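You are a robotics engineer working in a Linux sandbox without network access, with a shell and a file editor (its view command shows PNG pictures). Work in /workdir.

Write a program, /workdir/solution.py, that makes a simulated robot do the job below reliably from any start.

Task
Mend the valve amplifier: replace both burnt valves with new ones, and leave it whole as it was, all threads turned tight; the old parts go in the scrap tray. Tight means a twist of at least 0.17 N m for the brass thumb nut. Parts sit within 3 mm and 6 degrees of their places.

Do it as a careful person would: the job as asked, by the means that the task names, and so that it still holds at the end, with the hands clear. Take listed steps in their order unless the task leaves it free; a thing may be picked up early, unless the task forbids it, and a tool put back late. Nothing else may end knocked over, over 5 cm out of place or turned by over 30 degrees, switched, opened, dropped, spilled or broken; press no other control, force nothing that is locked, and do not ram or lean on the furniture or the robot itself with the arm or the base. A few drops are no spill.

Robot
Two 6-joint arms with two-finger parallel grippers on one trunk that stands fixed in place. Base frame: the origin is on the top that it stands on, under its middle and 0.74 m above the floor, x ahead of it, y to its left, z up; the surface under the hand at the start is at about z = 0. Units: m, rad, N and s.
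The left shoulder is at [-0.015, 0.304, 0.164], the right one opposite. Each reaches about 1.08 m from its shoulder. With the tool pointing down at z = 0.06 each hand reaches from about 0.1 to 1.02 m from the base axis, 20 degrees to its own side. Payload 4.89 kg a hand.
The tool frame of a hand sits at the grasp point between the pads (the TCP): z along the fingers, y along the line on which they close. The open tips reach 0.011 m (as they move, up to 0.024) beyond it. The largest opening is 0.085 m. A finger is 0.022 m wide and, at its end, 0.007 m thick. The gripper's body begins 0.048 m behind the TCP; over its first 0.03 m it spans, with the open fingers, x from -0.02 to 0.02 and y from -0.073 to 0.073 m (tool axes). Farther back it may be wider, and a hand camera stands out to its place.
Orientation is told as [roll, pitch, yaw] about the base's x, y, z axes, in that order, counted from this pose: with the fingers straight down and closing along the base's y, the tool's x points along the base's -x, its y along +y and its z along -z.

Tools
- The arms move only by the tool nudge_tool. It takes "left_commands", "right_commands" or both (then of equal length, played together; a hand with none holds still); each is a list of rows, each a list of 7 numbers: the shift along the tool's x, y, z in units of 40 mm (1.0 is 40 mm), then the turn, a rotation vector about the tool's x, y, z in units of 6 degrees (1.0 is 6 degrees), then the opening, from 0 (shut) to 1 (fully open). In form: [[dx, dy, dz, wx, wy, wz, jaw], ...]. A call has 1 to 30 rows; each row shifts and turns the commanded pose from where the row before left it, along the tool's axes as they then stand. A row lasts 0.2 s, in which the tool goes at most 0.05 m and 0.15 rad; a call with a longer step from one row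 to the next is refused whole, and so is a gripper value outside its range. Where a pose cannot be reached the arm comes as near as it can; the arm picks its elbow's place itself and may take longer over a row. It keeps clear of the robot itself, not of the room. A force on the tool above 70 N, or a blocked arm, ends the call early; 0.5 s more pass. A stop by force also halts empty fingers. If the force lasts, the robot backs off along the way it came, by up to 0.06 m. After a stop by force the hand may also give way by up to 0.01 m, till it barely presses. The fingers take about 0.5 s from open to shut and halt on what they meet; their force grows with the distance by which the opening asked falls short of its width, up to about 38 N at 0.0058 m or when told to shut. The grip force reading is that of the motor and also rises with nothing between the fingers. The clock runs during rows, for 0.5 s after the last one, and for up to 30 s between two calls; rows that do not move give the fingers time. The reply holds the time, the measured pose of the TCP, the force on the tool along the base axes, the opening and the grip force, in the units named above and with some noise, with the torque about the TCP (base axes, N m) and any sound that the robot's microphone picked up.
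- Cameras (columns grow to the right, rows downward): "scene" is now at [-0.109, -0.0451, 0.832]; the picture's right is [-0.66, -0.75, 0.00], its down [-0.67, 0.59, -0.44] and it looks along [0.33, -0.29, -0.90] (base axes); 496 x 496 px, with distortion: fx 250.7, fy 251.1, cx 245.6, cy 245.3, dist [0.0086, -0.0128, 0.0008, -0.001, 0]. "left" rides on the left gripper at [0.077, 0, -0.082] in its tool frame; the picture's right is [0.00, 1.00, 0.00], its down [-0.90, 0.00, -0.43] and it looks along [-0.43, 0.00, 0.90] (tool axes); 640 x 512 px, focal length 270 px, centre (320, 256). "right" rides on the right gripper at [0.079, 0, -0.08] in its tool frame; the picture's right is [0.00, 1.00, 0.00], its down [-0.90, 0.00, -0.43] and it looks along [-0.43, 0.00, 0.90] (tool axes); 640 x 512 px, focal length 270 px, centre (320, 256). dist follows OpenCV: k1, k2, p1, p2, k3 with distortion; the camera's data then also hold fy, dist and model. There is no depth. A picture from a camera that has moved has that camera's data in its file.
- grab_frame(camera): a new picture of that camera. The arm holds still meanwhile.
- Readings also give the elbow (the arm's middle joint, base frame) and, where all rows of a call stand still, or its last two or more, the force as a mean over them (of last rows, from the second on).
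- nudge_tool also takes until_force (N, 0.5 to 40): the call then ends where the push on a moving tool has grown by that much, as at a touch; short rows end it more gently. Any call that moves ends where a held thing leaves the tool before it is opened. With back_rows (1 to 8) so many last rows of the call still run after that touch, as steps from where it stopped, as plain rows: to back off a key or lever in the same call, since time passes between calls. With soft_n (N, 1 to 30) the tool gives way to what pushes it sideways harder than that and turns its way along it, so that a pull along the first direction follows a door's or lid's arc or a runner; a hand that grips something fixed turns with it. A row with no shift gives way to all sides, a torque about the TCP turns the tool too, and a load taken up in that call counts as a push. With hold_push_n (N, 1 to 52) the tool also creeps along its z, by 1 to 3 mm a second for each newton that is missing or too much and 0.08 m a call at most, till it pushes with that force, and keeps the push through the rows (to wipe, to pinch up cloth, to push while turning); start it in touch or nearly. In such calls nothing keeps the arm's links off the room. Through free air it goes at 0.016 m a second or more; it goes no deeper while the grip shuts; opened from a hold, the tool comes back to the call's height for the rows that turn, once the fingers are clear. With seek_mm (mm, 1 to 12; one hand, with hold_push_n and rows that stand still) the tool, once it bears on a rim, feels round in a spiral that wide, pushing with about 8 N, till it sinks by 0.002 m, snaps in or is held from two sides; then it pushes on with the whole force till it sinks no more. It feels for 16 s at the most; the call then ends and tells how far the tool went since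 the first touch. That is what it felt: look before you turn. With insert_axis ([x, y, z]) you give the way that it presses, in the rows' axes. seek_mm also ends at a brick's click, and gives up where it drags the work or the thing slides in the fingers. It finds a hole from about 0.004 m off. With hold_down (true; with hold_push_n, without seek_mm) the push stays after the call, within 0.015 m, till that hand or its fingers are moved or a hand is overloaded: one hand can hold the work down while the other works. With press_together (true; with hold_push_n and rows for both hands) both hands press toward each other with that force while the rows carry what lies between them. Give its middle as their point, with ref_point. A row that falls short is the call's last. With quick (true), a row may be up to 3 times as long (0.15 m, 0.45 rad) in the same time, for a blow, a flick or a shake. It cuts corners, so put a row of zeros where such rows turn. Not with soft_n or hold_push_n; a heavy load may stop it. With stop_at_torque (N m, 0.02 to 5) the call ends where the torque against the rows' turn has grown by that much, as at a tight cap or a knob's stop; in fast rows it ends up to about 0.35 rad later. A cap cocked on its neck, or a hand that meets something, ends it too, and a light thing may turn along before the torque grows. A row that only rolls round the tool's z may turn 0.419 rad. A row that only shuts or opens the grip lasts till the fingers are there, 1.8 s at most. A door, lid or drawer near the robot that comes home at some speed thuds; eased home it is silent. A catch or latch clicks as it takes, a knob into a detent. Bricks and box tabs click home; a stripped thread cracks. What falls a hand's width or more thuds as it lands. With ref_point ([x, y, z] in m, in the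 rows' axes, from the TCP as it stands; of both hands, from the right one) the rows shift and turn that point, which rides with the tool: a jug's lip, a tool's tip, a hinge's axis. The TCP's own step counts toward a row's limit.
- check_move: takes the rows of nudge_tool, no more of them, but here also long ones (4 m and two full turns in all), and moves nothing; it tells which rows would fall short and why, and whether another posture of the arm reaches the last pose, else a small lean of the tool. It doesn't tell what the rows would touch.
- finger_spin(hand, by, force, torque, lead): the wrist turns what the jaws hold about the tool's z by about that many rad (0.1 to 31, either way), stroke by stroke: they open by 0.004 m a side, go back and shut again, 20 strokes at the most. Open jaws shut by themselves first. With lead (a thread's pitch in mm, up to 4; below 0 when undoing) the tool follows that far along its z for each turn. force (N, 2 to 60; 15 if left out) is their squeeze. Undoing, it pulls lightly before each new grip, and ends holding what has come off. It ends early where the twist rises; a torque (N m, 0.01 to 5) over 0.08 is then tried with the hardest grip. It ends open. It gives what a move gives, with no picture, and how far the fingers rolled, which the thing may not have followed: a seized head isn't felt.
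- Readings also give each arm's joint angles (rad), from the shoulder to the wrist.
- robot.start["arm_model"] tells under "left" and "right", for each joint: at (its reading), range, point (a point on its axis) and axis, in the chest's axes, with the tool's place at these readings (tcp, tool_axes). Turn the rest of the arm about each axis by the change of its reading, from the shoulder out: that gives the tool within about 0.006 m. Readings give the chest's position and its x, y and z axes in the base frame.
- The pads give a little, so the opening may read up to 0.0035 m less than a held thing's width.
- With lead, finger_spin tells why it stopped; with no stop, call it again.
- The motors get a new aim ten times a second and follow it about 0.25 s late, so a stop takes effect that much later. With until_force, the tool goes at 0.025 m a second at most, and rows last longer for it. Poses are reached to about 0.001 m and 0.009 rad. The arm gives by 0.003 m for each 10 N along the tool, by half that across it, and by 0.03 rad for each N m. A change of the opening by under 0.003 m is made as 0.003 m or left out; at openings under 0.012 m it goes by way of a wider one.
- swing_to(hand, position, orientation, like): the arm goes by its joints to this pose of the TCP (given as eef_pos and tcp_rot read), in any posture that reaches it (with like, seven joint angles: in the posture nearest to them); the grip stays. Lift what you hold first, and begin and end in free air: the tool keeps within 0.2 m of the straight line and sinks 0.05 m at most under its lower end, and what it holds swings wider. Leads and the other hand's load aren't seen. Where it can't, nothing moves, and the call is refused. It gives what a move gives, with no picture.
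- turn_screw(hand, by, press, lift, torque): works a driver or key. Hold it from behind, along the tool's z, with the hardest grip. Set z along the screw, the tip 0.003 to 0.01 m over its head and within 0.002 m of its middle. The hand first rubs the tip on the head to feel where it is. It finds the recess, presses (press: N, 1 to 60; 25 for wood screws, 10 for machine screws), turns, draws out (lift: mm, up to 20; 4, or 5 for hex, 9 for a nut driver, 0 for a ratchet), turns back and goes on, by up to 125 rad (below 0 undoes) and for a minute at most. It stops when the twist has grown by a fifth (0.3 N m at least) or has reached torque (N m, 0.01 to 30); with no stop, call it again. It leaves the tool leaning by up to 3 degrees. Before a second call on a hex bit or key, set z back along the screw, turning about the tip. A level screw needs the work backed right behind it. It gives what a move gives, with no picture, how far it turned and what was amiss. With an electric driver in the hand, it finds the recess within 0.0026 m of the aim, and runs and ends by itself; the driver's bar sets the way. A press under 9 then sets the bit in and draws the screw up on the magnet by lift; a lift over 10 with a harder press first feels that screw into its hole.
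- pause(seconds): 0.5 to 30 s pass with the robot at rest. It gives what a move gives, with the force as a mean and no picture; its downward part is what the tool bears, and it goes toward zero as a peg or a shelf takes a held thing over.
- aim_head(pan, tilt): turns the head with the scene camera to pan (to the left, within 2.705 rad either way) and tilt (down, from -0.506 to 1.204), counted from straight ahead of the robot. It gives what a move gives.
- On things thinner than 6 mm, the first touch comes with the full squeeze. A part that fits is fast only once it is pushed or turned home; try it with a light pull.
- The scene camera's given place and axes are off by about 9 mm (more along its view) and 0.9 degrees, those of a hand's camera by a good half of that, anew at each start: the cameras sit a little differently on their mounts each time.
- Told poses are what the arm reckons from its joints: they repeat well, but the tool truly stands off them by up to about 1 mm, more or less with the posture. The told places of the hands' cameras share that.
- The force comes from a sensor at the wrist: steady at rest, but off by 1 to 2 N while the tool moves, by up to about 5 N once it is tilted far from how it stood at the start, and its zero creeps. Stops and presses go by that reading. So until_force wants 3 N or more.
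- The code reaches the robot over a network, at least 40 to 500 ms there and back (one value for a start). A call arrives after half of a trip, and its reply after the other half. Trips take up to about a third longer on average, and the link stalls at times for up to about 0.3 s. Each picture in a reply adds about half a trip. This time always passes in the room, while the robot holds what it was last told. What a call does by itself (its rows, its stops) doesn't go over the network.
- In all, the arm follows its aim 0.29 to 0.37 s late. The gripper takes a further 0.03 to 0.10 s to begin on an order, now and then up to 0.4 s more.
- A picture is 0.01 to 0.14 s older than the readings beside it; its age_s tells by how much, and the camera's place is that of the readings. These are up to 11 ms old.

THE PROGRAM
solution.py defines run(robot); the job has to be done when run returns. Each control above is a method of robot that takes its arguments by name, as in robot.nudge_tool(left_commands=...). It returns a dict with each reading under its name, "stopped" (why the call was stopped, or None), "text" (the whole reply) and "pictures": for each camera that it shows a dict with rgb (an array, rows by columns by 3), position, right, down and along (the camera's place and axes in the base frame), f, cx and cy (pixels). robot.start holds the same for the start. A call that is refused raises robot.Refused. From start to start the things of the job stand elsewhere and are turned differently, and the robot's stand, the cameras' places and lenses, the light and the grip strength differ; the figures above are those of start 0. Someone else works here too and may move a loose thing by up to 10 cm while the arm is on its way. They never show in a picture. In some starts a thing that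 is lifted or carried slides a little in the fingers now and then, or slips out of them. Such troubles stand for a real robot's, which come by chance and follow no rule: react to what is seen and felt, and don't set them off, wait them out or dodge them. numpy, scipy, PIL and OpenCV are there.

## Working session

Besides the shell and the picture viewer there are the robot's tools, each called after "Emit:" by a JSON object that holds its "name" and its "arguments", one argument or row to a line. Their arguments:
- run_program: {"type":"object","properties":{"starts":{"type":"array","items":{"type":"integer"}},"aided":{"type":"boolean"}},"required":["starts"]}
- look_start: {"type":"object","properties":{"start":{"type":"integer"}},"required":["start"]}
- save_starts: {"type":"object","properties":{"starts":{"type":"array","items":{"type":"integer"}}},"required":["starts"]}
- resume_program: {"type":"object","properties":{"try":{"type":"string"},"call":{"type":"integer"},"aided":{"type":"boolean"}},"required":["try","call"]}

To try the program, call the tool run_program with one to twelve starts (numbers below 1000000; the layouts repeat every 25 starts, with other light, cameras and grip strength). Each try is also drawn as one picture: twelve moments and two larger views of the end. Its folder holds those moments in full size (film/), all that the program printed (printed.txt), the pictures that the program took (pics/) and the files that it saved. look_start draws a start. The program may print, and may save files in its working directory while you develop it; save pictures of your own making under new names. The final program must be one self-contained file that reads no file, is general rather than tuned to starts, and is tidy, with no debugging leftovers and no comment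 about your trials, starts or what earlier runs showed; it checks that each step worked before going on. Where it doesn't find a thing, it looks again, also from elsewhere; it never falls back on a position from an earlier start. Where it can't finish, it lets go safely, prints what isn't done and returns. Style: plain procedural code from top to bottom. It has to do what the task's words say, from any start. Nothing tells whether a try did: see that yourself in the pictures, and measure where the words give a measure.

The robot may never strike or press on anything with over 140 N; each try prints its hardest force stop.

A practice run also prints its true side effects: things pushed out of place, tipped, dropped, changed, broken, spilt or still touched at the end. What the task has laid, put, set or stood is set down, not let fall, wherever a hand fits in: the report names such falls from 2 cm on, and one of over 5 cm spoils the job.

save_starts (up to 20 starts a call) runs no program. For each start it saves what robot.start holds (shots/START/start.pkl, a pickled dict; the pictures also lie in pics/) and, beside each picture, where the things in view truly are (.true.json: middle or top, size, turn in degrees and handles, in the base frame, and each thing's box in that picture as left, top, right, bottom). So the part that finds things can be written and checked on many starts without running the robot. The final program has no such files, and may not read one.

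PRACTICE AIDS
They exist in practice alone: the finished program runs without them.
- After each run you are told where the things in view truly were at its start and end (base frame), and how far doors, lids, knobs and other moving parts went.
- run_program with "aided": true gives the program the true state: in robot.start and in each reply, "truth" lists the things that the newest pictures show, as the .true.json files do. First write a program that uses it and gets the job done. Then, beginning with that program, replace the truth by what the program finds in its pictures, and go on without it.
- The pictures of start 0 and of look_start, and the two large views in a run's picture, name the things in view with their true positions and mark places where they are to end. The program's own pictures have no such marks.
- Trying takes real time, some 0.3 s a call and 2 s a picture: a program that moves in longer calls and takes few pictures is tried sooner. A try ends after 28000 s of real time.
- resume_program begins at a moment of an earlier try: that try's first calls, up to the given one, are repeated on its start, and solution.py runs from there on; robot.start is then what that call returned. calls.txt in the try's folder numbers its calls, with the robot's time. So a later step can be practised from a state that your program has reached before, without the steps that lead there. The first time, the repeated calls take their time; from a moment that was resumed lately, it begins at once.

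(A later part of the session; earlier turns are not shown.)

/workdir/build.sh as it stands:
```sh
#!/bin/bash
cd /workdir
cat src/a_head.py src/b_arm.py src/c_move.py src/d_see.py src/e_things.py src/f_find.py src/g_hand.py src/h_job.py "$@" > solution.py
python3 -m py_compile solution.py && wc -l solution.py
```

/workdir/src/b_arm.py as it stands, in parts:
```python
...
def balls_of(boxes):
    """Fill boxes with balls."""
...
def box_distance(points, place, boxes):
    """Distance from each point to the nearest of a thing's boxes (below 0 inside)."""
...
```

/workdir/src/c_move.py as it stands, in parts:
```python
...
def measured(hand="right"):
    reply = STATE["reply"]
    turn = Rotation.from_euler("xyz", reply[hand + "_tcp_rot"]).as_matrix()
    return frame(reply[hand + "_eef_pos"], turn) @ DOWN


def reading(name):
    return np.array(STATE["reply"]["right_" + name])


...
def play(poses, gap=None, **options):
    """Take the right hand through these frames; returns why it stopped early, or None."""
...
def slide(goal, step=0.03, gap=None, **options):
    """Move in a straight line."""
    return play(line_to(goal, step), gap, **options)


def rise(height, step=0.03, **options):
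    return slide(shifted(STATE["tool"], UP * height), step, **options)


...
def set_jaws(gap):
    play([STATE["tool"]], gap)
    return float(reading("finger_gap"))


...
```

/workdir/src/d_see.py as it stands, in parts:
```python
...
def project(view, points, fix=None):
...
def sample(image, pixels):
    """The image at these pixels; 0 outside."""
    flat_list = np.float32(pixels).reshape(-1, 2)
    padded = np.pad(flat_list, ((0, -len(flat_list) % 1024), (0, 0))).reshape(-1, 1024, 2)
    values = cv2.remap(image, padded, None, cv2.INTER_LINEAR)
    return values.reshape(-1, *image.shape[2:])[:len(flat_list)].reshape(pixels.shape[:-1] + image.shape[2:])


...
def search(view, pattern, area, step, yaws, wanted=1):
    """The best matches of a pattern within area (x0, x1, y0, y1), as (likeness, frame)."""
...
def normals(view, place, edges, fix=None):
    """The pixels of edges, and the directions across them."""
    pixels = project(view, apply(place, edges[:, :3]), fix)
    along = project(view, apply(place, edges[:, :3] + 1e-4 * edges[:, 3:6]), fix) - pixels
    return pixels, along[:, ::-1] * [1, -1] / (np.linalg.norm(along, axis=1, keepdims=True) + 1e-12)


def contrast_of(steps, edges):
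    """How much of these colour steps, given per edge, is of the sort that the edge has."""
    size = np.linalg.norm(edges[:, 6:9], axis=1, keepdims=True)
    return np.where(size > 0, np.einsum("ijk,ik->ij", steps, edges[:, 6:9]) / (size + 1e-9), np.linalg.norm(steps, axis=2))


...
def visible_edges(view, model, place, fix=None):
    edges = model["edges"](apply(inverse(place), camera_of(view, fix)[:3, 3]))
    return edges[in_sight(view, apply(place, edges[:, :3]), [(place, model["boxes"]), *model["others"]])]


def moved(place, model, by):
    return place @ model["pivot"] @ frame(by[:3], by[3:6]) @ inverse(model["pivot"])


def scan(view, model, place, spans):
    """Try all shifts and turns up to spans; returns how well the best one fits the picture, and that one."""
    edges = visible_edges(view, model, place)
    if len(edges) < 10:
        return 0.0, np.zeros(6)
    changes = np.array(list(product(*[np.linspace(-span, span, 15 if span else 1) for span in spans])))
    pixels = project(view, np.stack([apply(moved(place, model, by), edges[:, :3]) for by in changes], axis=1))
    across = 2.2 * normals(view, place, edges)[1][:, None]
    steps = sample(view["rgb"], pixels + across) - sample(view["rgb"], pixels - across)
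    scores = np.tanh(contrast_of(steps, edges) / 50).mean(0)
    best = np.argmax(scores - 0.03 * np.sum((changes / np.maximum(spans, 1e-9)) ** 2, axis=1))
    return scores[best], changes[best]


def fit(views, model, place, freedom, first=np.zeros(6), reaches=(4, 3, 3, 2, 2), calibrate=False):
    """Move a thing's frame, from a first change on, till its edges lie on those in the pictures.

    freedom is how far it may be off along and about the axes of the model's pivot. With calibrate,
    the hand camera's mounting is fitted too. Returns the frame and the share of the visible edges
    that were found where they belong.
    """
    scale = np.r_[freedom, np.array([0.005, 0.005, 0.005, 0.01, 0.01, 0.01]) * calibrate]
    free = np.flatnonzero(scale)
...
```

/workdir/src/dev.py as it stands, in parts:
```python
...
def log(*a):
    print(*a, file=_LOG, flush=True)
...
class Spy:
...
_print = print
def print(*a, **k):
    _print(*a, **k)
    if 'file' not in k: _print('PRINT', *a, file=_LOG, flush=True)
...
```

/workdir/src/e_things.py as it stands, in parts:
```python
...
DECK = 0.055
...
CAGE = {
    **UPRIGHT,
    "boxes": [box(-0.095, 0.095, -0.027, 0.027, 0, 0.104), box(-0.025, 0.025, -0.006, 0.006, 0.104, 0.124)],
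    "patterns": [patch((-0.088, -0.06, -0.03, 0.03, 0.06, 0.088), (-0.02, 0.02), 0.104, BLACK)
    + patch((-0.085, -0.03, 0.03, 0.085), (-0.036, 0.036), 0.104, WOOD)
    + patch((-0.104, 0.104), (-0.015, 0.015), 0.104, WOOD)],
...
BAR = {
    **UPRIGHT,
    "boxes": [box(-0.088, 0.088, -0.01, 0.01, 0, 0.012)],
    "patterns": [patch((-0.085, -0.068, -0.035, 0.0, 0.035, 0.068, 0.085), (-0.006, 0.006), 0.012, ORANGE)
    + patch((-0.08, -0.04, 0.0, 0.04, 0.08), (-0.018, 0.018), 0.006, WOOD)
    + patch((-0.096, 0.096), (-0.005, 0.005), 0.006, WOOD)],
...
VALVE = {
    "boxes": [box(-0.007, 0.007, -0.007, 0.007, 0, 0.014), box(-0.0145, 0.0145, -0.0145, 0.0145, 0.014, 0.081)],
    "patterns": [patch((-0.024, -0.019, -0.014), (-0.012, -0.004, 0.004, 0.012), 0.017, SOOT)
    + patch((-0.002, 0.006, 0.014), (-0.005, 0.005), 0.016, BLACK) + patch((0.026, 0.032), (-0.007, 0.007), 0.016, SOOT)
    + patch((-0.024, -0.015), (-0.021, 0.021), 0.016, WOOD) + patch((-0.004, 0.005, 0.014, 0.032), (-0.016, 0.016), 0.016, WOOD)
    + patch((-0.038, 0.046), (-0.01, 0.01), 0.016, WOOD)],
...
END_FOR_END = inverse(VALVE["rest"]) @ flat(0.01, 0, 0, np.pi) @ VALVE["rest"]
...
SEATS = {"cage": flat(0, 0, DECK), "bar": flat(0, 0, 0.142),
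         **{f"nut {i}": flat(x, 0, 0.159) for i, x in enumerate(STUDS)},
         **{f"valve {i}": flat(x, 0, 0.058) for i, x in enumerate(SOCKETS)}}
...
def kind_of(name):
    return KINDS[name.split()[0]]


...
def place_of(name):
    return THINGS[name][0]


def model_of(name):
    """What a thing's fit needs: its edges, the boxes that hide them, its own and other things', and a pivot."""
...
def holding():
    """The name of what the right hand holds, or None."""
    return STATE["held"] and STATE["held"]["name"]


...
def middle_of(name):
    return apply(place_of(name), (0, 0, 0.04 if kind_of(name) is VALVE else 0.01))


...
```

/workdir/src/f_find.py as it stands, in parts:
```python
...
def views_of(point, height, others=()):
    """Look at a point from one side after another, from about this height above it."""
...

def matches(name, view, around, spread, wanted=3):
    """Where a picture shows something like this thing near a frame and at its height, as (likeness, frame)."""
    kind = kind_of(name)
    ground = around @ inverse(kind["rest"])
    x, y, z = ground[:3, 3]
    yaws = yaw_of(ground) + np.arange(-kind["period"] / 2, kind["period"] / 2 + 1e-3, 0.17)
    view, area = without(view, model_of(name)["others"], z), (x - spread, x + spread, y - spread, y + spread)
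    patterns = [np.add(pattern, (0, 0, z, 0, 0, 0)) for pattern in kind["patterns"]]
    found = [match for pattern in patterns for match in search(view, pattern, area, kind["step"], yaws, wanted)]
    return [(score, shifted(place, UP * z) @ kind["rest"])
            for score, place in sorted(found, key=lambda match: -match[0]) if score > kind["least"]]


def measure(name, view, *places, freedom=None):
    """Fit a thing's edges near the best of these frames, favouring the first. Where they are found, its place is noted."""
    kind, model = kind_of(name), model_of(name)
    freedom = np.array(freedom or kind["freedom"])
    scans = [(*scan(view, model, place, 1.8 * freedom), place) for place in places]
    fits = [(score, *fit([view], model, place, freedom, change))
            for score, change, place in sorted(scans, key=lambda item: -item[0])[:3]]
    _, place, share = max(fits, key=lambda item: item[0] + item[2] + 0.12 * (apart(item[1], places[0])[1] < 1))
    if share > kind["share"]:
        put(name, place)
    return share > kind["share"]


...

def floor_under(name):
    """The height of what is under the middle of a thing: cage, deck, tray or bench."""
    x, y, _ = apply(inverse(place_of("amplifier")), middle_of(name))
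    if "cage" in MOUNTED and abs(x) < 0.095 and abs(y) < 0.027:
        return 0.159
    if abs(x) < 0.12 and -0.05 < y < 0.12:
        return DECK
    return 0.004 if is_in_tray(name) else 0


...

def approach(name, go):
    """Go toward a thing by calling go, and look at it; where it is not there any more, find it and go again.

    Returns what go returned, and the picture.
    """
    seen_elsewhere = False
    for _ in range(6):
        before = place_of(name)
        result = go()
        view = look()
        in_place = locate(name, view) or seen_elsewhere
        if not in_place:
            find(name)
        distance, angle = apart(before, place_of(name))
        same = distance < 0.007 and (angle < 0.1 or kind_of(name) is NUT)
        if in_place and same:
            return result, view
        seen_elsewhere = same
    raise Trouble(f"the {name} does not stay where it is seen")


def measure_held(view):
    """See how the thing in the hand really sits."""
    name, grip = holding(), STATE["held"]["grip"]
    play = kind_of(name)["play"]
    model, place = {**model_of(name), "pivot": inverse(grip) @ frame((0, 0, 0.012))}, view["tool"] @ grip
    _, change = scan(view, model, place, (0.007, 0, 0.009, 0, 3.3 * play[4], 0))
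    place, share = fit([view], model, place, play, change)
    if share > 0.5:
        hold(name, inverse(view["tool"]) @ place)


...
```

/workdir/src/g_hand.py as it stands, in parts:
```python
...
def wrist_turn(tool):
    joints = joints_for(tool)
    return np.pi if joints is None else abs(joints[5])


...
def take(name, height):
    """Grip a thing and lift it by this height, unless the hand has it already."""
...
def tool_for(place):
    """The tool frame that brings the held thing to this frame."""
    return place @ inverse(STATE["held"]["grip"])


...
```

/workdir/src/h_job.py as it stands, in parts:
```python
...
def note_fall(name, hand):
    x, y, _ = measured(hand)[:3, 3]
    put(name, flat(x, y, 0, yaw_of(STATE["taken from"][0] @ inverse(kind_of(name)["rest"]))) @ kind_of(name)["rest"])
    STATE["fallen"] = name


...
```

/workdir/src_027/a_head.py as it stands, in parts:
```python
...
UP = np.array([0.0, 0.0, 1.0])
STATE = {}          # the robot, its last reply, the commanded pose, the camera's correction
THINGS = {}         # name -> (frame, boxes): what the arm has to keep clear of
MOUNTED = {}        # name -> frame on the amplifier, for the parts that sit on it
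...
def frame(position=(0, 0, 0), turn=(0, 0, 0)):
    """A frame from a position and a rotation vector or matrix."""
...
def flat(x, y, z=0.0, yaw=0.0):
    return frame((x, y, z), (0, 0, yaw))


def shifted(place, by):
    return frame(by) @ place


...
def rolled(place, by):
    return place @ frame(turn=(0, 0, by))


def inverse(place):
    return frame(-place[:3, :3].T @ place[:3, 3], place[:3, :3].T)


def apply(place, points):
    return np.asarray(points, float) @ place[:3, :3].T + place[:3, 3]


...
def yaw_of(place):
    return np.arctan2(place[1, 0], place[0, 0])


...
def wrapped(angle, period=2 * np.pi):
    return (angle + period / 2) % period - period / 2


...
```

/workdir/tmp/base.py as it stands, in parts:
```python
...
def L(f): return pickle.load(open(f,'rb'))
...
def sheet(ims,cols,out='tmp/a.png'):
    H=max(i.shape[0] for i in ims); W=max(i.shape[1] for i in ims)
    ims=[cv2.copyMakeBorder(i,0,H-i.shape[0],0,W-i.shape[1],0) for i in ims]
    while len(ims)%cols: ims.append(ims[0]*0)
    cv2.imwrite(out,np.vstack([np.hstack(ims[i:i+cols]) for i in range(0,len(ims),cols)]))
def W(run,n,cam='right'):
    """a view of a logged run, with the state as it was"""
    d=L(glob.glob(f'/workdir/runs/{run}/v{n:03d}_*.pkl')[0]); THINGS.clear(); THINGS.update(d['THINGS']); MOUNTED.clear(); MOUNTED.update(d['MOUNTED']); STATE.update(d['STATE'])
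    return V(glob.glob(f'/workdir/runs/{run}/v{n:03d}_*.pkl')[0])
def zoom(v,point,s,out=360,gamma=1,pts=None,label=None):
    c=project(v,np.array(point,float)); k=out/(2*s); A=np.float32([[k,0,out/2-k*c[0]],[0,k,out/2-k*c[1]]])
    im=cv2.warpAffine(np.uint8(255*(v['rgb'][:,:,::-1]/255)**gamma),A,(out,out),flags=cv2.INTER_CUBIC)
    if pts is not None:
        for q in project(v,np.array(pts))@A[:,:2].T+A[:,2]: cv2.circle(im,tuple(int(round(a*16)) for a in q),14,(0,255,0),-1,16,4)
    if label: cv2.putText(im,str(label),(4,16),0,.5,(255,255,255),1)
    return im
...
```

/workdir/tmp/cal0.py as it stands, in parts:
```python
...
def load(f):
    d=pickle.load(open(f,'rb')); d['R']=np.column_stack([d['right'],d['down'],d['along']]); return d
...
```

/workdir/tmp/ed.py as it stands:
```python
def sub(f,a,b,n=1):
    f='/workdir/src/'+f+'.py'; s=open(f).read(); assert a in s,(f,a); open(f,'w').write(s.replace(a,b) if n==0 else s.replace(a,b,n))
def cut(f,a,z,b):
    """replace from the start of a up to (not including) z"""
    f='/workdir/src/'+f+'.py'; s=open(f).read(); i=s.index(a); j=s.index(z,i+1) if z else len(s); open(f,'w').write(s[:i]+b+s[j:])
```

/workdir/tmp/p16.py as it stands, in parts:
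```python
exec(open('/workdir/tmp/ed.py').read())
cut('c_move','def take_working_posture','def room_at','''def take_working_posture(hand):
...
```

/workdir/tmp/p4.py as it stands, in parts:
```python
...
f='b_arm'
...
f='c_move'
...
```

View /workdir/tmp/a.png

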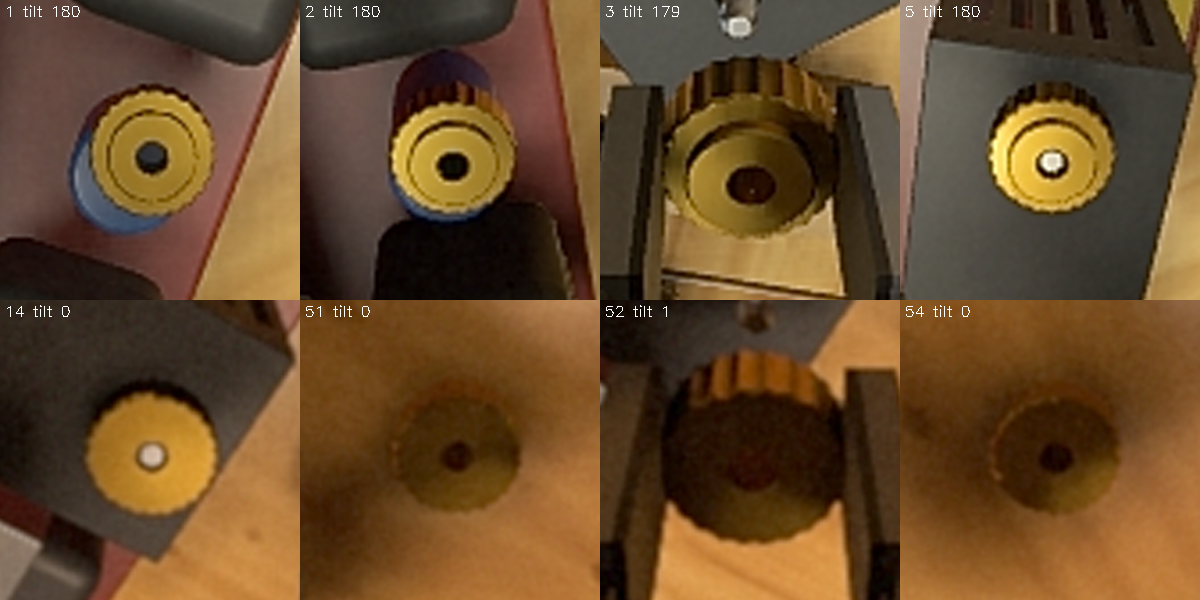

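```bash
cd /workdir && cat > tmp/inj.py <<'E'


# ---------------------------------------------------------------- DEV: resume + injected slip
import re, glob
def restore(robot, path):
    d = pickle.load(open(path, 'rb')); THINGS.update(d['THINGS']); MOUNTED.update(d['MOUNTED']); STATE.update(d['STATE']); STATE.update(d['maps'])
    STATE.update({'robot': robot, 'reply': robot.start, 'bench views': []})
def resumed(robot, run='029_start29'):
    """restore the state of the picture call that was resumed"""
    best = None; t = 0
    for l in open(f'/workdir/runs/{run}/log.txt'):
        m = re.search(r' t=([\d.]+) ', l)
        if m: t = float(m[1])
        if ' PICTURE ' in l and (best is None or abs(t - robot.start['clock']) < best[0]): best = (abs(t - robot.start['clock']), int(l.split()[0]))
    restore(Spy(robot), f'/workdir/runs/{run}/s{best[1]:03d}.pkl'); play([STATE['tool']])
    return best[1]
def drop(rng, off, tilt):
    held = STATE['tool'] @ STATE['held']['grip']; g = float(reading('finger_gap'))
    slide(frame(held[:3, 3] + [*rng.uniform(-off, off, 2), 0], Rotation.from_rotvec(rng.uniform(-tilt, tilt, 3)).as_matrix() @ held[:3, :3]) @ inverse(STATE['held']['grip']), 0.01, until_force=5)
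    play([STATE['tool']] * 3, g + 0.014); rise(0.04); set_jaws(0); log('INJECTED')
def tell(word):
    for t in STATE.get('truth') or []:
        if word in t['name'] and 'centre' in t and not any(w in t['name'] for w in ('ampl', 'holder')) and (word != 'valve' or t['name'].endswith('valve') and (t['tilt'] > 1 or abs(t['centre'][2] - .099) > .002)):
            _print('   true', t['name'], apply(inverse(place_of('amplifier')), t['centre']).round(3), round(wrapped(t['yaw'] - np.degrees(yaw_of(place_of('amplifier'))), 360)), t['tilt'])
def inject(n, rng):
    """returns the word for the truth, the step and its arguments"""
    if n in (381, 411): drop(rng, .008, .3); return 'nut', tighten_nut, (holding(),)
    if n in (69, 88): drop(rng, .008, .5); return 'nut', undo_nut, (holding(),)
    if n == 360: drop(rng, .004, .04); return 'cage', refit, ('cage', .13, .0165)
    if n == 106: drop(rng, .004, .2); return 'cage', set_aside, ('cage', .13)
    if n == 96: take('cage', rng.uniform(.04, .13)); drop(rng, .002, .02); return 'cage', set_aside, ('cage', .13)
    if n == 323: drop(rng, .004, .08); return 'bar', refit, ('bar', .06, .029)
    if n == 114: take('bar', .05); drop(rng, .004, .08); return 'bar', set_aside, ('bar', .05)
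    if n in (136, 156): name = 'valve 0' if n == 136 else 'valve 2'; take(name, rng.uniform(.03, .07)); drop(rng, .003, .06); return 'valve', scrap, (name,)
    if n in (246, 300):
        socket = 'valve 0' if n == 246 else 'valve 2'; name = holding()
        seat = min((rolled(SEATS[socket], turn) for turn in (0, np.pi)), key=lambda seat: wrist_turn(tool_for(place_of("amplifier") @ seat)))
        slide(tool_for(shifted(place_of('amplifier') @ seat, UP * .09))); slide(tool_for(shifted(place_of('amplifier') @ seat, UP * rng.uniform(.022, .06))))
        drop(rng, .003, .06); return 'valve', plug_in, (name, socket)
E
cat > tmp/r4.py <<'E'
def run(robot):
    n = resumed(robot); seed = int(time.time()) % 10000; rng = np.random.default_rng(seed)
    word, step, what = inject(n, rng); name = what[0]
    STATE['tool'] = measured(); note_fall(name, 'right'); STATE['held'] = None; rise(0.05)
    pickle.dump((n, seed, name), open('case.pkl', 'wb'))
    for v in islice(views_of(middle_of(name), .2 + .05), 3): pass
    _print('case', n, seed, name); tell(word)
E
./build.sh src/dev.py tmp/inj.py tmp/r4.py
```

```text
2081 solution.py
```

Emit:
{"name": "resume_program", "arguments": {
  "try": "029_start29",
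  "call": 136,
  "aided": true
}}

```text
start 29: the program ran to its end; ended at 700 s after 27 calls; force stops 0; side effects: none; picture: runs/035_start29/film.png
truly, at the start (base frame, m): valve amplifier middle [0.235, -0.183, 0.086], turned -87.0 degrees; valve cage middle [0.208, -0.184, 0.117], turned -87.0 degrees; valve middle [0.42, -0.34, 0.015], turned -109.0 degrees; valve middle [0.418, -0.277, 0.015], turned -127.0 degrees; brass thumb nut middle [0.204, -0.106, 0.165], turned -87.0 degrees; brass thumb nut middle [0.211, -0.262, 0.165], turned -87.0 degrees; scrap tray top [0.176, 0.046, 0.004], turned -95.0 degrees; amplifier leaflet middle [0.585, -0.175, 0.233], turned -90.0 degrees; valve holder middle [0.296, -0.43, 0.011], turned -90.0 degrees
truly, at the end (base frame, m): valve amplifier middle [0.235, -0.183, 0.086], turned -87.0 degrees; valve retainer bar middle [0.09, -0.155, 0.006], turned 90.0 degrees; valve cage middle [0.392, -0.045, 0.062], turned 90.0 degrees; valve middle [0.42, -0.34, 0.015], turned -109.0 degrees; valve middle [0.207, -0.184, 0.099], turned -87.0 degrees; valve middle [0.418, -0.277, 0.015], turned -127.0 degrees; brass thumb nut middle [0.312, -0.005, 0.007], turned 174.0 degrees; brass thumb nut middle [0.301, 0.056, 0.007], turned -167.0 degrees; burnt valve middle [0.202, -0.143, 0.111], turned -86.0 degrees; burnt valve middle [0.209, -0.228, 0.099], turned -87.0 degrees; scrap tray top [0.176, 0.046, 0.004], turned -95.0 degrees; scrap tray middle [0.176, 0.046, 0.016], turned -95.0 degrees; amplifier leaflet middle [0.585, -0.175, 0.233], turned -90.0 degrees; valve holder middle [0.296, -0.43, 0.011], turned -90.0 degrees; tape machine knob middle [0.301, 0.215, 0.009], turned -90.0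 degrees; roller cap middle [0.246, 0.23, 0.006], turned -90.0 degrees
case 136 6256 valve 0
   true valve [0.167 0.205 0.015] -22 93
   true valve [0.104 0.206 0.015] -40 93
   true burnt valve [-0.042 -0.002  0.111] 1 0
```

Emit:
{"name": "resume_program", "arguments": {
  "try": "029_start29",
  "call": 136,
  "aided": true
}}

```text
start 29: the program ran to its end; ended at 700 s after 27 calls; force stops 0; side effects: none; picture: runs/036_start29/film.png
truly, at the start (base frame, m): valve amplifier middle [0.235, -0.183, 0.086], turned -87.0 degrees; valve cage middle [0.208, -0.184, 0.117], turned -87.0 degrees; valve middle [0.42, -0.34, 0.015], turned -109.0 degrees; valve middle [0.418, -0.277, 0.015], turned -127.0 degrees; brass thumb nut middle [0.204, -0.106, 0.165], turned -87.0 degrees; brass thumb nut middle [0.211, -0.262, 0.165], turned -87.0 degrees; scrap tray top [0.176, 0.046, 0.004], turned -95.0 degrees; amplifier leaflet middle [0.585, -0.175, 0.233], turned -90.0 degrees; valve holder middle [0.296, -0.43, 0.011], turned -90.0 degrees
truly, at the end (base frame, m): valve amplifier middle [0.235, -0.183, 0.086], turned -87.0 degrees; valve retainer bar middle [0.09, -0.155, 0.006], turned 90.0 degrees; valve cage middle [0.392, -0.045, 0.062], turned 90.0 degrees; valve middle [0.42, -0.34, 0.015], turned -109.0 degrees; valve middle [0.207, -0.184, 0.099], turned -87.0 degrees; valve middle [0.418, -0.277, 0.015], turned -127.0 degrees; brass thumb nut middle [0.312, -0.005, 0.007], turned 174.0 degrees; brass thumb nut middle [0.301, 0.056, 0.007], turned -167.0 degrees; burnt valve middle [0.206, -0.141, 0.11], turned -87.0 degrees; burnt valve middle [0.209, -0.228, 0.099], turned -87.0 degrees; scrap tray top [0.176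, 0.046, 0.004], turned -95.0 degrees; scrap tray middle [0.176, 0.046, 0.016], turned -95.0 degrees; amplifier leaflet middle [0.585, -0.175, 0.233], turned -90.0 degrees; valve holder middle [0.296, -0.43, 0.011], turned -90.0 degrees; tape machine knob middle [0.301, 0.215, 0.009], turned -90.0 degrees; roller cap middle [0.246, 0.23, 0.006], turned -90.0 degrees
case 136 6323 valve 0
   true valve [0.167 0.205 0.015] -22 93
   true valve [0.104 0.206 0.015] -40 93
   true burnt valve [-0.044  0.002  0.11 ] 0 2
```

```bash
cd /workdir && sed -i 's/take(name, rng.uniform(.03, .07)); drop(rng, .003, .06)/take(name, rng.uniform(.04, .07)); drop(rng, .008, .25)/; s/        drop(rng, .003, .06); return .valve., plug_in/        drop(rng, .008, .25); return "valve", plug_in/' tmp/inj.py && ./build.sh src/dev.py tmp/inj.py tmp/r4.py
```

```text
2081 solution.py
```

Emit:
{"name": "resume_program", "arguments": {
  "try": "029_start29",
  "call": 136,
  "aided": true
}}

```text
start 29: the program ran to its end; ended at 701 s after 27 calls; force stops 0; side effects: none; picture: runs/037_start29/film.png
truly, at the start (base frame, m): valve amplifier middle [0.235, -0.183, 0.086], turned -87.0 degrees; valve cage middle [0.208, -0.184, 0.117], turned -87.0 degrees; valve middle [0.42, -0.34, 0.015], turned -109.0 degrees; valve middle [0.418, -0.277, 0.015], turned -127.0 degrees; brass thumb nut middle [0.204, -0.106, 0.165], turned -87.0 degrees; brass thumb nut middle [0.211, -0.262, 0.165], turned -87.0 degrees; scrap tray top [0.176, 0.046, 0.004], turned -95.0 degrees; amplifier leaflet middle [0.585, -0.175, 0.233], turned -90.0 degrees; valve holder middle [0.296, -0.43, 0.011], turned -90.0 degrees
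truly, at the end (base frame, m): valve amplifier middle [0.235, -0.183, 0.086], turned -87.0 degrees; valve retainer bar middle [0.09, -0.155, 0.006], turned 90.0 degrees; valve cage middle [0.392, -0.045, 0.062], turned 90.0 degrees; valve middle [0.42, -0.34, 0.015], turned -109.0 degrees; valve middle [0.207, -0.184, 0.099], turned -87.0 degrees; valve middle [0.418, -0.277, 0.015], turned -127.0 degrees; brass thumb nut middle [0.312, -0.005, 0.007], turned 174.0 degrees; brass thumb nut middle [0.301, 0.056, 0.007], turned -167.0 degrees; burnt valve middle [0.213, -0.151, 0.111], turned -80.0 degrees; burnt valve middle [0.209, -0.228, 0.099], turned -87.0 degrees; scrap tray top [0.176, 0.046, 0.004], turned -95.0 degrees; scrap tray middle [0.176, 0.046, 0.016], turned -95.0 degrees; amplifier leaflet middle [0.585, -0.175, 0.233], turned -90.0 degrees; valve holder middle [0.296, -0.43, 0.011], turned -90.0 degrees; tape machine knob middle [0.301, 0.215, 0.009], turned -90.0 degrees
case 136 6418 valve 0
   true valve [0.167 0.205 0.015] -22 93
   true valve [0.104 0.206 0.015] -40 93
   true burnt valve [-0.033  0.009  0.111] 7 18
```

Emit:
{"name": "resume_program", "arguments": {
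  "try": "029_start29",
  "call": 136,
  "aided": true
}}

```text
start 29: the program ran to its end; ended at 700 s after 27 calls; force stops 0; side effects: none; picture: runs/038_start29/film.png
truly, at the start (base frame, m): valve amplifier middle [0.235, -0.183, 0.086], turned -87.0 degrees; valve cage middle [0.208, -0.184, 0.117], turned -87.0 degrees; valve middle [0.42, -0.34, 0.015], turned -109.0 degrees; valve middle [0.418, -0.277, 0.015], turned -127.0 degrees; brass thumb nut middle [0.204, -0.106, 0.165], turned -87.0 degrees; brass thumb nut middle [0.211, -0.262, 0.165], turned -87.0 degrees; scrap tray top [0.176, 0.046, 0.004], turned -95.0 degrees; amplifier leaflet middle [0.585, -0.175, 0.233], turned -90.0 degrees; valve holder middle [0.296, -0.43, 0.011], turned -90.0 degrees
truly, at the end (base frame, m): valve amplifier middle [0.235, -0.183, 0.086], turned -87.0 degrees; valve retainer bar middle [0.09, -0.155, 0.006], turned 90.0 degrees; valve cage middle [0.392, -0.045, 0.062], turned 90.0 degrees; valve middle [0.42, -0.34, 0.015], turned -109.0 degrees; valve middle [0.207, -0.184, 0.099], turned -87.0 degrees; valve middle [0.418, -0.277, 0.015], turned -127.0 degrees; brass thumb nut middle [0.312, -0.005, 0.007], turned 174.0 degrees; brass thumb nut middle [0.301, 0.056, 0.007], turned -167.0 degrees; burnt valve middle [0.208, -0.152, 0.111], turned -94.0 degrees; burnt valve middle [0.209, -0.228, 0.099], turned -87.0 degrees; scrap tray top [0.176, 0.046, 0.004], turned -95.0 degrees; scrap tray middle [0.176, 0.046, 0.016], turned -95.0 degrees; valve holder middle [0.296, -0.43, 0.011], turned -90.0 degrees; amplifier leaflet middle [0.585, -0.175, 0.233], turned -90.0 degrees
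case 136 6482 valve 0
   true valve [0.167 0.205 0.015] -22 93
   true valve [0.104 0.206 0.015] -40 93
   true burnt valve [-0.033  0.004  0.111] -7 12
```

Emit:
{"name": "resume_program", "arguments": {
  "try": "029_start29",
  "call": 246,
  "aided": true
}}

```text
start 29: the program ran to its end; ended at 928 s after 20 calls; force stops 0; side effects: none; picture: runs/039_start29/film.png
truly, at the start (base frame, m): valve amplifier middle [0.235, -0.183, 0.086], turned -87.0 degrees; valve cage middle [0.208, -0.184, 0.117], turned -87.0 degrees; valve middle [0.42, -0.34, 0.015], turned -109.0 degrees; valve middle [0.418, -0.277, 0.015], turned -127.0 degrees; brass thumb nut middle [0.204, -0.106, 0.165], turned -87.0 degrees; brass thumb nut middle [0.211, -0.262, 0.165], turned -87.0 degrees; scrap tray top [0.176, 0.046, 0.004], turned -95.0 degrees; amplifier leaflet middle [0.585, -0.175, 0.233], turned -90.0 degrees; valve holder middle [0.296, -0.43, 0.011], turned -90.0 degrees
truly, at the end (base frame, m): valve amplifier middle [0.235, -0.183, 0.086], turned -87.0 degrees; valve retainer bar middle [0.09, -0.155, 0.006], turned 90.0 degrees; valve cage middle [0.392, -0.045, 0.062], turned 90.0 degrees; valve middle [0.42, -0.34, 0.015], turned -109.0 degrees; valve middle [0.207, -0.184, 0.099], turned -87.0 degrees; valve middle [0.204, -0.144, 0.111], turned -75.0 degrees; brass thumb nut middle [0.312, -0.005, 0.007], turned 174.0 degrees; brass thumb nut middle [0.301, 0.056, 0.007], turned -167.0 degrees; burnt valve middle [0.226, 0.037, 0.019], turned -18.0 degrees; burnt valve middle [0.158, 0.033, 0.019], turned -36.0 degrees; scrap tray top [0.176, 0.045, 0.004], turned -95.0 degrees; scrap tray middle [0.176, 0.045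, 0.016], turned -95.0 degrees; tape machine knob middle [0.301, 0.215, 0.009], turned -90.0 degrees; amplifier leaflet middle [0.585, -0.175, 0.233], turned -90.0 degrees; reel platter middle [0.361, 0.215, 0.006], turned -90.0 degrees; tape machine knob middle [0.421, 0.185, 0.009], turned -90.0 degrees
case 246 6709 spare 0
   true valve [0.167 0.206 0.015] -22 93
   true valve [-0.04   0.001  0.111] 12 1
   true burnt valve [-0.22   0.033  0.019] 69 93
   true burnt valve [-0.22  -0.035  0.019] 51 93
```

Emit:
{"name": "resume_program", "arguments": {
  "try": "029_start29",
  "call": 246,
  "aided": true
}}

```text
start 29: the program ran to its end; ended at 928 s after 20 calls; force stops 0; side effects: none; picture: runs/040_start29/film.png
truly, at the start (base frame, m): valve amplifier middle [0.235, -0.183, 0.086], turned -87.0 degrees; valve cage middle [0.208, -0.184, 0.117], turned -87.0 degrees; valve middle [0.42, -0.34, 0.015], turned -109.0 degrees; valve middle [0.418, -0.277, 0.015], turned -127.0 degrees; brass thumb nut middle [0.204, -0.106, 0.165], turned -87.0 degrees; brass thumb nut middle [0.211, -0.262, 0.165], turned -87.0 degrees; scrap tray top [0.176, 0.046, 0.004], turned -95.0 degrees; amplifier leaflet middle [0.585, -0.175, 0.233], turned -90.0 degrees; valve holder middle [0.296, -0.43, 0.011], turned -90.0 degrees
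truly, at the end (base frame, m): valve amplifier middle [0.235, -0.183, 0.086], turned -87.0 degrees; valve retainer bar middle [0.09, -0.155, 0.006], turned 90.0 degrees; valve cage middle [0.392, -0.045, 0.062], turned 90.0 degrees; valve middle [0.42, -0.34, 0.015], turned -109.0 degrees; valve middle [0.207, -0.184, 0.099], turned -87.0 degrees; valve middle [0.237, -0.135, 0.099], turned -92.0 degrees; brass thumb nut middle [0.312, -0.005, 0.007], turned 174.0 degrees; brass thumb nut middle [0.301, 0.056, 0.007], turned -167.0 degrees; burnt valve middle [0.226, 0.037, 0.019], turned -18.0 degrees; burnt valve middle [0.158, 0.033, 0.019], turned -36.0 degrees; scrap tray top [0.176, 0.045, 0.004], turned -95.0 degrees; scrap tray middle [0.176, 0.045, 0.016], turned -95.0 degrees; amplifier leaflet middle [0.585, -0.175, 0.233], turned -90.0 degrees; tape machine knob middle [0.301, 0.215, 0.009], turned -90.0 degrees; reel platter middle [0.361, 0.215, 0.006], turned -90.0 degrees; tape machine knob middle [0.421, 0.185, 0.009], turned -90.0 degrees
case 246 6767 spare 0
   true valve [-0.048  0.034  0.099] -5 53
   true burnt valve [-0.22   0.033  0.019] 69 93
   true burnt valve [-0.22  -0.035  0.019] 51 93
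```

Emit:
{"name": "resume_program", "arguments": {
  "try": "029_start29",
  "call": 323,
  "aided": true
}}

```text
start 29: the program ran to its end; ended at 1107 s after 18 calls; force stops 0; side effects: none; picture: runs/041_start29/film.png
truly, at the start (base frame, m): valve amplifier middle [0.235, -0.183, 0.086], turned -87.0 degrees; valve cage middle [0.208, -0.184, 0.117], turned -87.0 degrees; valve middle [0.42, -0.34, 0.015], turned -109.0 degrees; valve middle [0.418, -0.277, 0.015], turned -127.0 degrees; brass thumb nut middle [0.204, -0.106, 0.165], turned -87.0 degrees; brass thumb nut middle [0.211, -0.262, 0.165], turned -87.0 degrees; scrap tray top [0.176, 0.046, 0.004], turned -95.0 degrees; amplifier leaflet middle [0.585, -0.175, 0.233], turned -90.0 degrees; valve holder middle [0.296, -0.43, 0.011], turned -90.0 degrees
truly, at the end (base frame, m): valve amplifier middle [0.235, -0.183, 0.086], turned -87.0 degrees; valve retainer bar middle [0.09, -0.155, 0.006], turned 90.0 degrees; valve cage middle [0.392, -0.045, 0.062], turned 90.0 degrees; valve middle [0.21, -0.23, 0.101], turned -87.0 degrees; valve middle [0.207, -0.184, 0.099], turned -87.0 degrees; valve middle [0.205, -0.14, 0.099], turned -87.0 degrees; brass thumb nut middle [0.312, -0.005, 0.007], turned 174.0 degrees; brass thumb nut middle [0.301, 0.056, 0.007], turned -167.0 degrees; burnt valve middle [0.226, 0.037, 0.019], turned -18.0 degrees; burnt valve middle [0.158, 0.033, 0.019], turned -36.0 degrees; scrap tray top [0.176, 0.045, 0.004], turned -95.0 degrees; scrap tray middle [0.176, 0.045, 0.016], turned -95.0 degrees; valve holder middle [0.296, -0.43, 0.011], turned -90.0 degrees; amplifier leaflet middle [0.585, -0.175, 0.233], turned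 -90.0 degrees
case 323 6952 bar
   true valve retainer bar [-0.036 -0.114  0.006] 177 0
```

Emit:
{"name": "resume_program", "arguments": {
  "try": "029_start29",
  "call": 360,
  "aided": true
}}

```text
start 29: the program ran to its end; ended at 1186 s after 18 calls; force stops 0; side effects: none; picture: runs/042_start29/film.png
truly, at the start (base frame, m): valve amplifier middle [0.235, -0.183, 0.086], turned -87.0 degrees; valve cage middle [0.208, -0.184, 0.117], turned -87.0 degrees; valve middle [0.42, -0.34, 0.015], turned -109.0 degrees; valve middle [0.418, -0.277, 0.015], turned -127.0 degrees; brass thumb nut middle [0.204, -0.106, 0.165], turned -87.0 degrees; brass thumb nut middle [0.211, -0.262, 0.165], turned -87.0 degrees; scrap tray top [0.176, 0.046, 0.004], turned -95.0 degrees; amplifier leaflet middle [0.585, -0.175, 0.233], turned -90.0 degrees; valve holder middle [0.296, -0.43, 0.011], turned -90.0 degrees
truly, at the end (base frame, m): valve amplifier middle [0.235, -0.183, 0.086], turned -87.0 degrees; valve retainer bar middle [0.09, -0.155, 0.006], turned 90.0 degrees; valve cage middle [0.404, -0.03, 0.062], turned 50.0 degrees; valve middle [0.21, -0.23, 0.101], turned -87.0 degrees; valve middle [0.207, -0.184, 0.099], turned -87.0 degrees; valve middle [0.205, -0.14, 0.099], turned -87.0 degrees; brass thumb nut middle [0.312, -0.005, 0.007], turned 174.0 degrees; brass thumb nut middle [0.301, 0.056, 0.007], turned -167.0 degrees; burnt valve middle [0.226, 0.037, 0.019], turned -18.0 degrees; burnt valve middle [0.158, 0.033, 0.019], turned -36.0 degrees; scrap tray top [0.176, 0.045, 0.004], turned -95.0 degrees; scrap tray middle [0.176, 0.045, 0.016], turned -95.0 degrees; valve holder middle [0.296, -0.43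, 0.011], turned -90.0 degrees; amplifier leaflet middle [0.585, -0.175, 0.233], turned -90.0 degrees
case 360 7071 cage
   true valve cage [-0.144  0.205  0.062] 137 0
```

```bash
cd /workdir && python3 - <<'E'
exec(open('tmp/base.py').read())
for n in (46,47,48): print([(t['centre'],t['yaw'],t['tilt']) for t in L(f'runs/029_start29/v{n:03d}_right.pkl')['truth'] if t['name']=='valve cage'])
for n in (43,44,45): print([(t['centre'],t['yaw'],t['tilt']) for t in L(f'runs/029_start29/v{n:03d}_right.pkl')['truth'] if t['name']=='valve'])
ims=[]
for r in ('037_start29','039_start29','040_start29'):
    for n in (1,2,3):
        v=W(r,n); ims.append(zoom(v,apply(place_of('amplifier'),(-.03,0.02,.1)),80,400,.75,label=f"{r[:3]} {n}"))
sheet(ims,3)
E
```

```text
[([0.392, -0.045, 0.062], 90.0, 0)]
[([0.391, -0.044, 0.062], 90.0, 0)]
[([0.391, -0.044, 0.062], 90.0, 0)]
[([0.21, -0.229, 0.099], -87.0, 1), ([0.207, -0.184, 0.099], -87.0, 0), ([0.205, -0.141, 0.099], -87.0, 1)]
[([0.21, -0.229, 0.099], -87.0, 1), ([0.205, -0.141, 0.099], -87.0, 1)]
[([0.21, -0.229, 0.099], -87.0, 1), ([0.205, -0.141, 0.099], -87.0, 1)]
```

View /workdir/tmp/a.png

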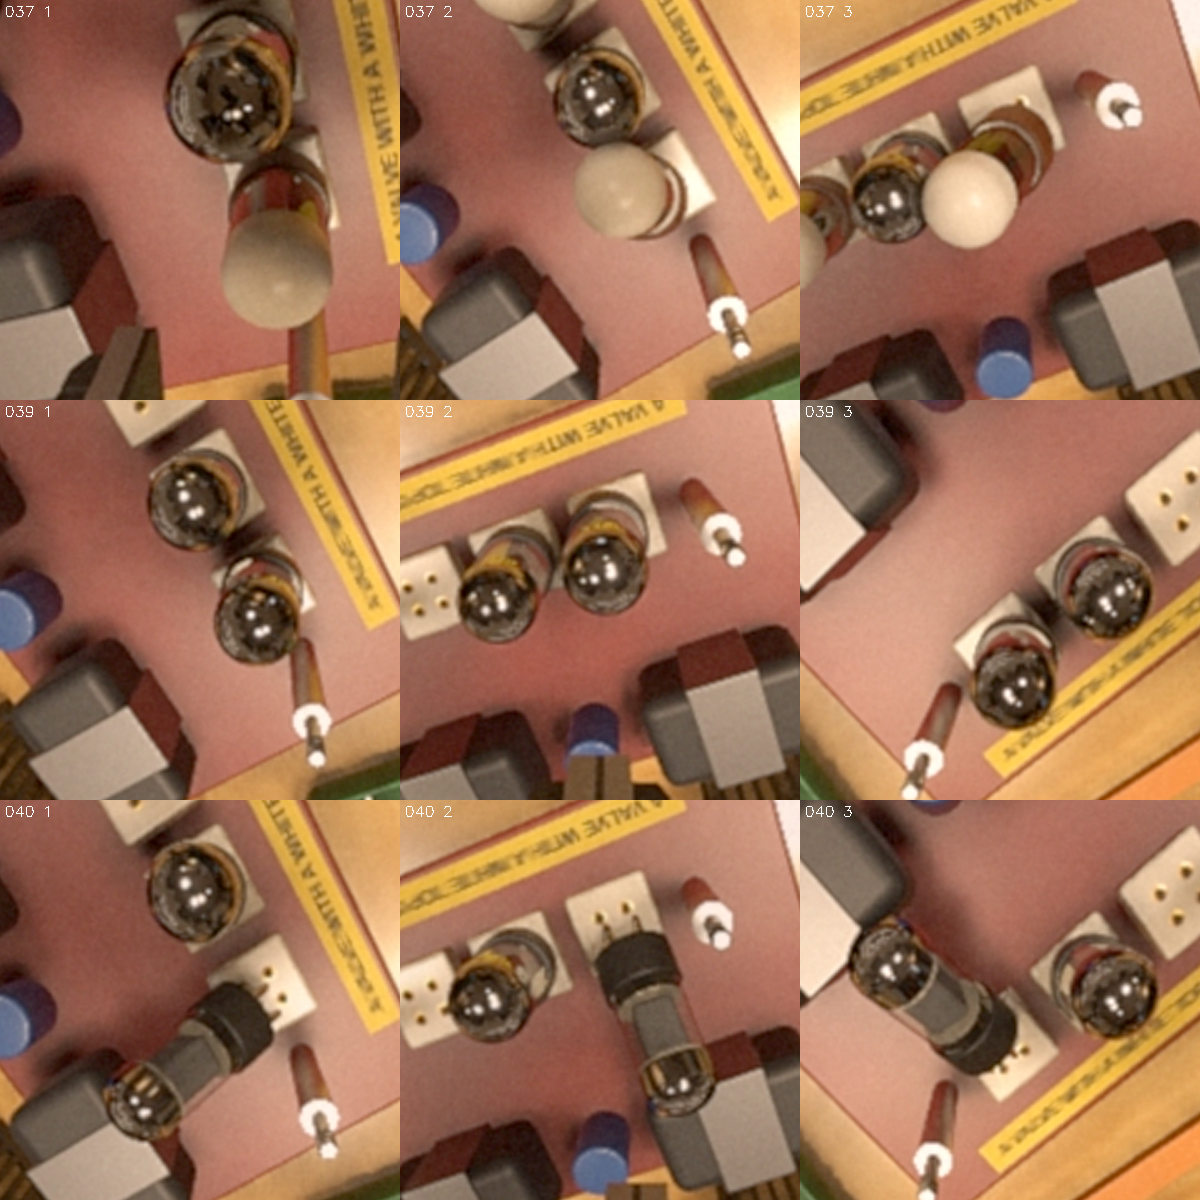

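```bash
cd /workdir && cp -r src src_043 && cat > tmp/p17.py <<'E'
exec(open('/workdir/tmp/ed.py').read())
cut('d_see','def scan(','def fit(','''def scan(views, model, place, spans):
    """Try all shifts and turns up to spans; returns how well the best one fits the pictures, and that one."""
    changes = np.array(list(product(*[np.linspace(-span, span, 15 if span else 1) for span in spans])))
    places = np.array([moved(place, model, by) for by in changes])
    scores, count = 0, 0
    for view in views:
        edges = visible_edges(view, model, place)
        if len(edges) >= 10:
            pixels = project(view, edges[:, :3] @ places[:, :3, :3].transpose(0, 2, 1) + places[:, None, :3, 3])
            across = 2.2 * normals(view, place, edges)[1]
            steps = sample(view["rgb"], pixels + across) - sample(view["rgb"], pixels - across)
            scores, count = scores + np.tanh(contrast_of(steps.swapaxes(0, 1), edges) / 50).sum(0), count + len(edges)
    if count < 10 * len(views):
        return 0.0, np.zeros(6)
    best = np.argmax(scores / count - 0.03 * np.sum((changes / np.maximum(spans, 1e-9)) ** 2, axis=1))
    return scores[best] / count, changes[best]


''')
sub('f_find','scan(view, model, place, 1.8 * freedom)','scan([view], model, place, 1.8 * freedom)')
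sub('f_find','scan(view, model, place, (0.007','scan([view], model, place, (0.007')
sub('f_find','''def matches(name, view, around, spread, wanted=3):''','''def matches(name, view, around, spread, wanted=3, leeway=0.0):''')
sub('f_find','''if score > kind["least"]]''','''if score > kind["least"] - leeway]''')
cut('f_find','def floor_under','def approach','''def gap_under(name, place):
    """How far a thing at this frame would be from the bench and from the other things; below 0 where it is in one."""
    balls = balls_of(kind_of(name)["boxes"])
    centres = apply(place, balls[:, :3])
    return np.min([away - balls[:, 3] for away in (centres[:, 2], *(box_distance(centres, *thing) for thing in model_of(name)["others"]))])


def places_near_seat(name):
    """How a thing may have come to rest that fell over its seat: caught on the studs, or on its pins and leaning."""
    seats = [place_of("amplifier") @ seat for part, seat in SEATS.items() if kind_of(part) is kind_of(name)]
    seats = [seat for seat in seats if np.linalg.norm(seat[:2, 3] - middle_of(name)[:2]) < 0.04]
    if kind_of(name) is not VALVE:
        return [shifted(seat, UP * z) for seat in seats for z in (0, 0.006, 0.012, 0.02, 0.029)]
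    leaning = [frame((0, 0, z + 0.006 * np.sin(tilt))) @ frame(turn=(0, 0, yaw)) @ frame(turn=(0, tilt, 0))
               for z, tilt in product((0, 0.0125), np.arange(0, 1.6, 0.2))
               for yaw in np.linspace(0, 2 * np.pi, int(24 * np.sin(tilt)) + 2)[1:]]
    return [seat @ pose for seat in seats for pose in leaning]


def best_place(name, views, places):
    """Of these frames, moved and tilted a little, the one that fits all the pictures best, and how well."""
    model, guesses = model_of(name), []
    for place in places:
        level = {**model, "pivot": inverse(place) @ flat(*apply(place, model["pivot"][:3, 3]))}
        score, change = scan(views, level, place, (0.014, 0.014, 0, 0, 0, 0))
        guesses.append((score, moved(place, level, change)))
    guesses = [guess for guess in sorted(guesses, key=lambda guess: -guess[0])]
    freedom = (0.003, 0.003, 0.003, 0.1, 0.1, 0.1 * (kind_of(name) in (BAR, CAGE)))
    fits = [fit(views, model, place, freedom, reaches=(6, 4, 4, 3, 3, 2, 2)) for _, place in guesses[:12]]
    return [(share, scan(views, model, place, np.zeros(6))[0], place) for place, share in fits]


''')
E
python3 tmp/p17.py; cat > tmp/t60.py <<'E'
exec(open('/workdir/tmp/base.py').read())
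def case(r):
    if os.path.exists(f'/workdir/runs/{r}/case.pkl'):
        name=L(f'/workdir/runs/{r}/case.pkl')[2]; fs=sorted(glob.glob(f'/workdir/runs/{r}/v*.pkl'))[-3:]; ns=[int(f.split('/')[-1][1:4]) for f in fs]
    else: name='nut 1'; ns=[18,19,20]
    vs=[W(r,n) for n in ns]; W(r,ns[0]); return name,vs
if __name__=='__main__':
  for r in sys.argv[1:]:
    name,vs=case(r); t0=time.time(); p0=place_of(name)
    word={'spare':'valve'}.get(name.split()[0],name.split()[0])
    T=[t for v in vs for t in v['truth'] if t['name'].endswith(word) and 'centre' in t]
    t=min(T,key=lambda t:np.linalg.norm((np.array(t['centre'])-p0[:3,3])[:2])+(abs(t['centre'][2]-.099)<.001 and t['tilt']<2))
    print(r,name,t['centre'],t['tilt'])
    near_=places_near_seat(name); rest=kind_of(name)['rest']
    fl=[p for z in (0,.022,DECK,.1,.15) for v in vs for _,p in matches(name,v,flat(*p0[:2,3],z)@rest,.13,2,.15) if -.008<gap_under(name,p)<.01]
    if kind_of(name) is VALVE: fl+=[p@END_FOR_END for p in fl]
    print(len(near_),len(fl),round(time.time()-t0))
    for lab,ps in (('seat',near_),('flat',fl)):
        res=sorted(best_place(name,vs,ps),key=lambda x:-x[0]-x[1])
        for sh,sc,p in res[:12:3]:
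            c=apply(p,(0,0,{'valve':.0405,'nut':.0065,'bar':.006,'cage':.062}[word])); print('  ',lab,round(sh,2),round(sc,2),((c-t['centre'])*1e3).round(1),round(np.degrees(np.arccos(p[2,2]))),'gap',round(gap_under(name,p),3))
    print(round(time.time()-t0),'s')
E
python3 tmp/t60.py 035_start29 036_start29 037_start29 038_start29 039_start29 040_start29 041_start29 029_start30
```

```text
035_start29 valve 0 [0.202, -0.143, 0.111] 0
232 18 4Traceback (most recent call last):
  File "/workdir/tmp/t60.py", line 19, in <module>
    res=sorted(best_place(name,vs,ps),key=lambda x:-x[0]-x[1])
               ~~~~~~~~~~^^^^^^^^^^^^
  File "<string>", line 106, in best_place
ValueError: The truth value of an array with more than one element is ambiguous. Use a.any() or a.all()
```

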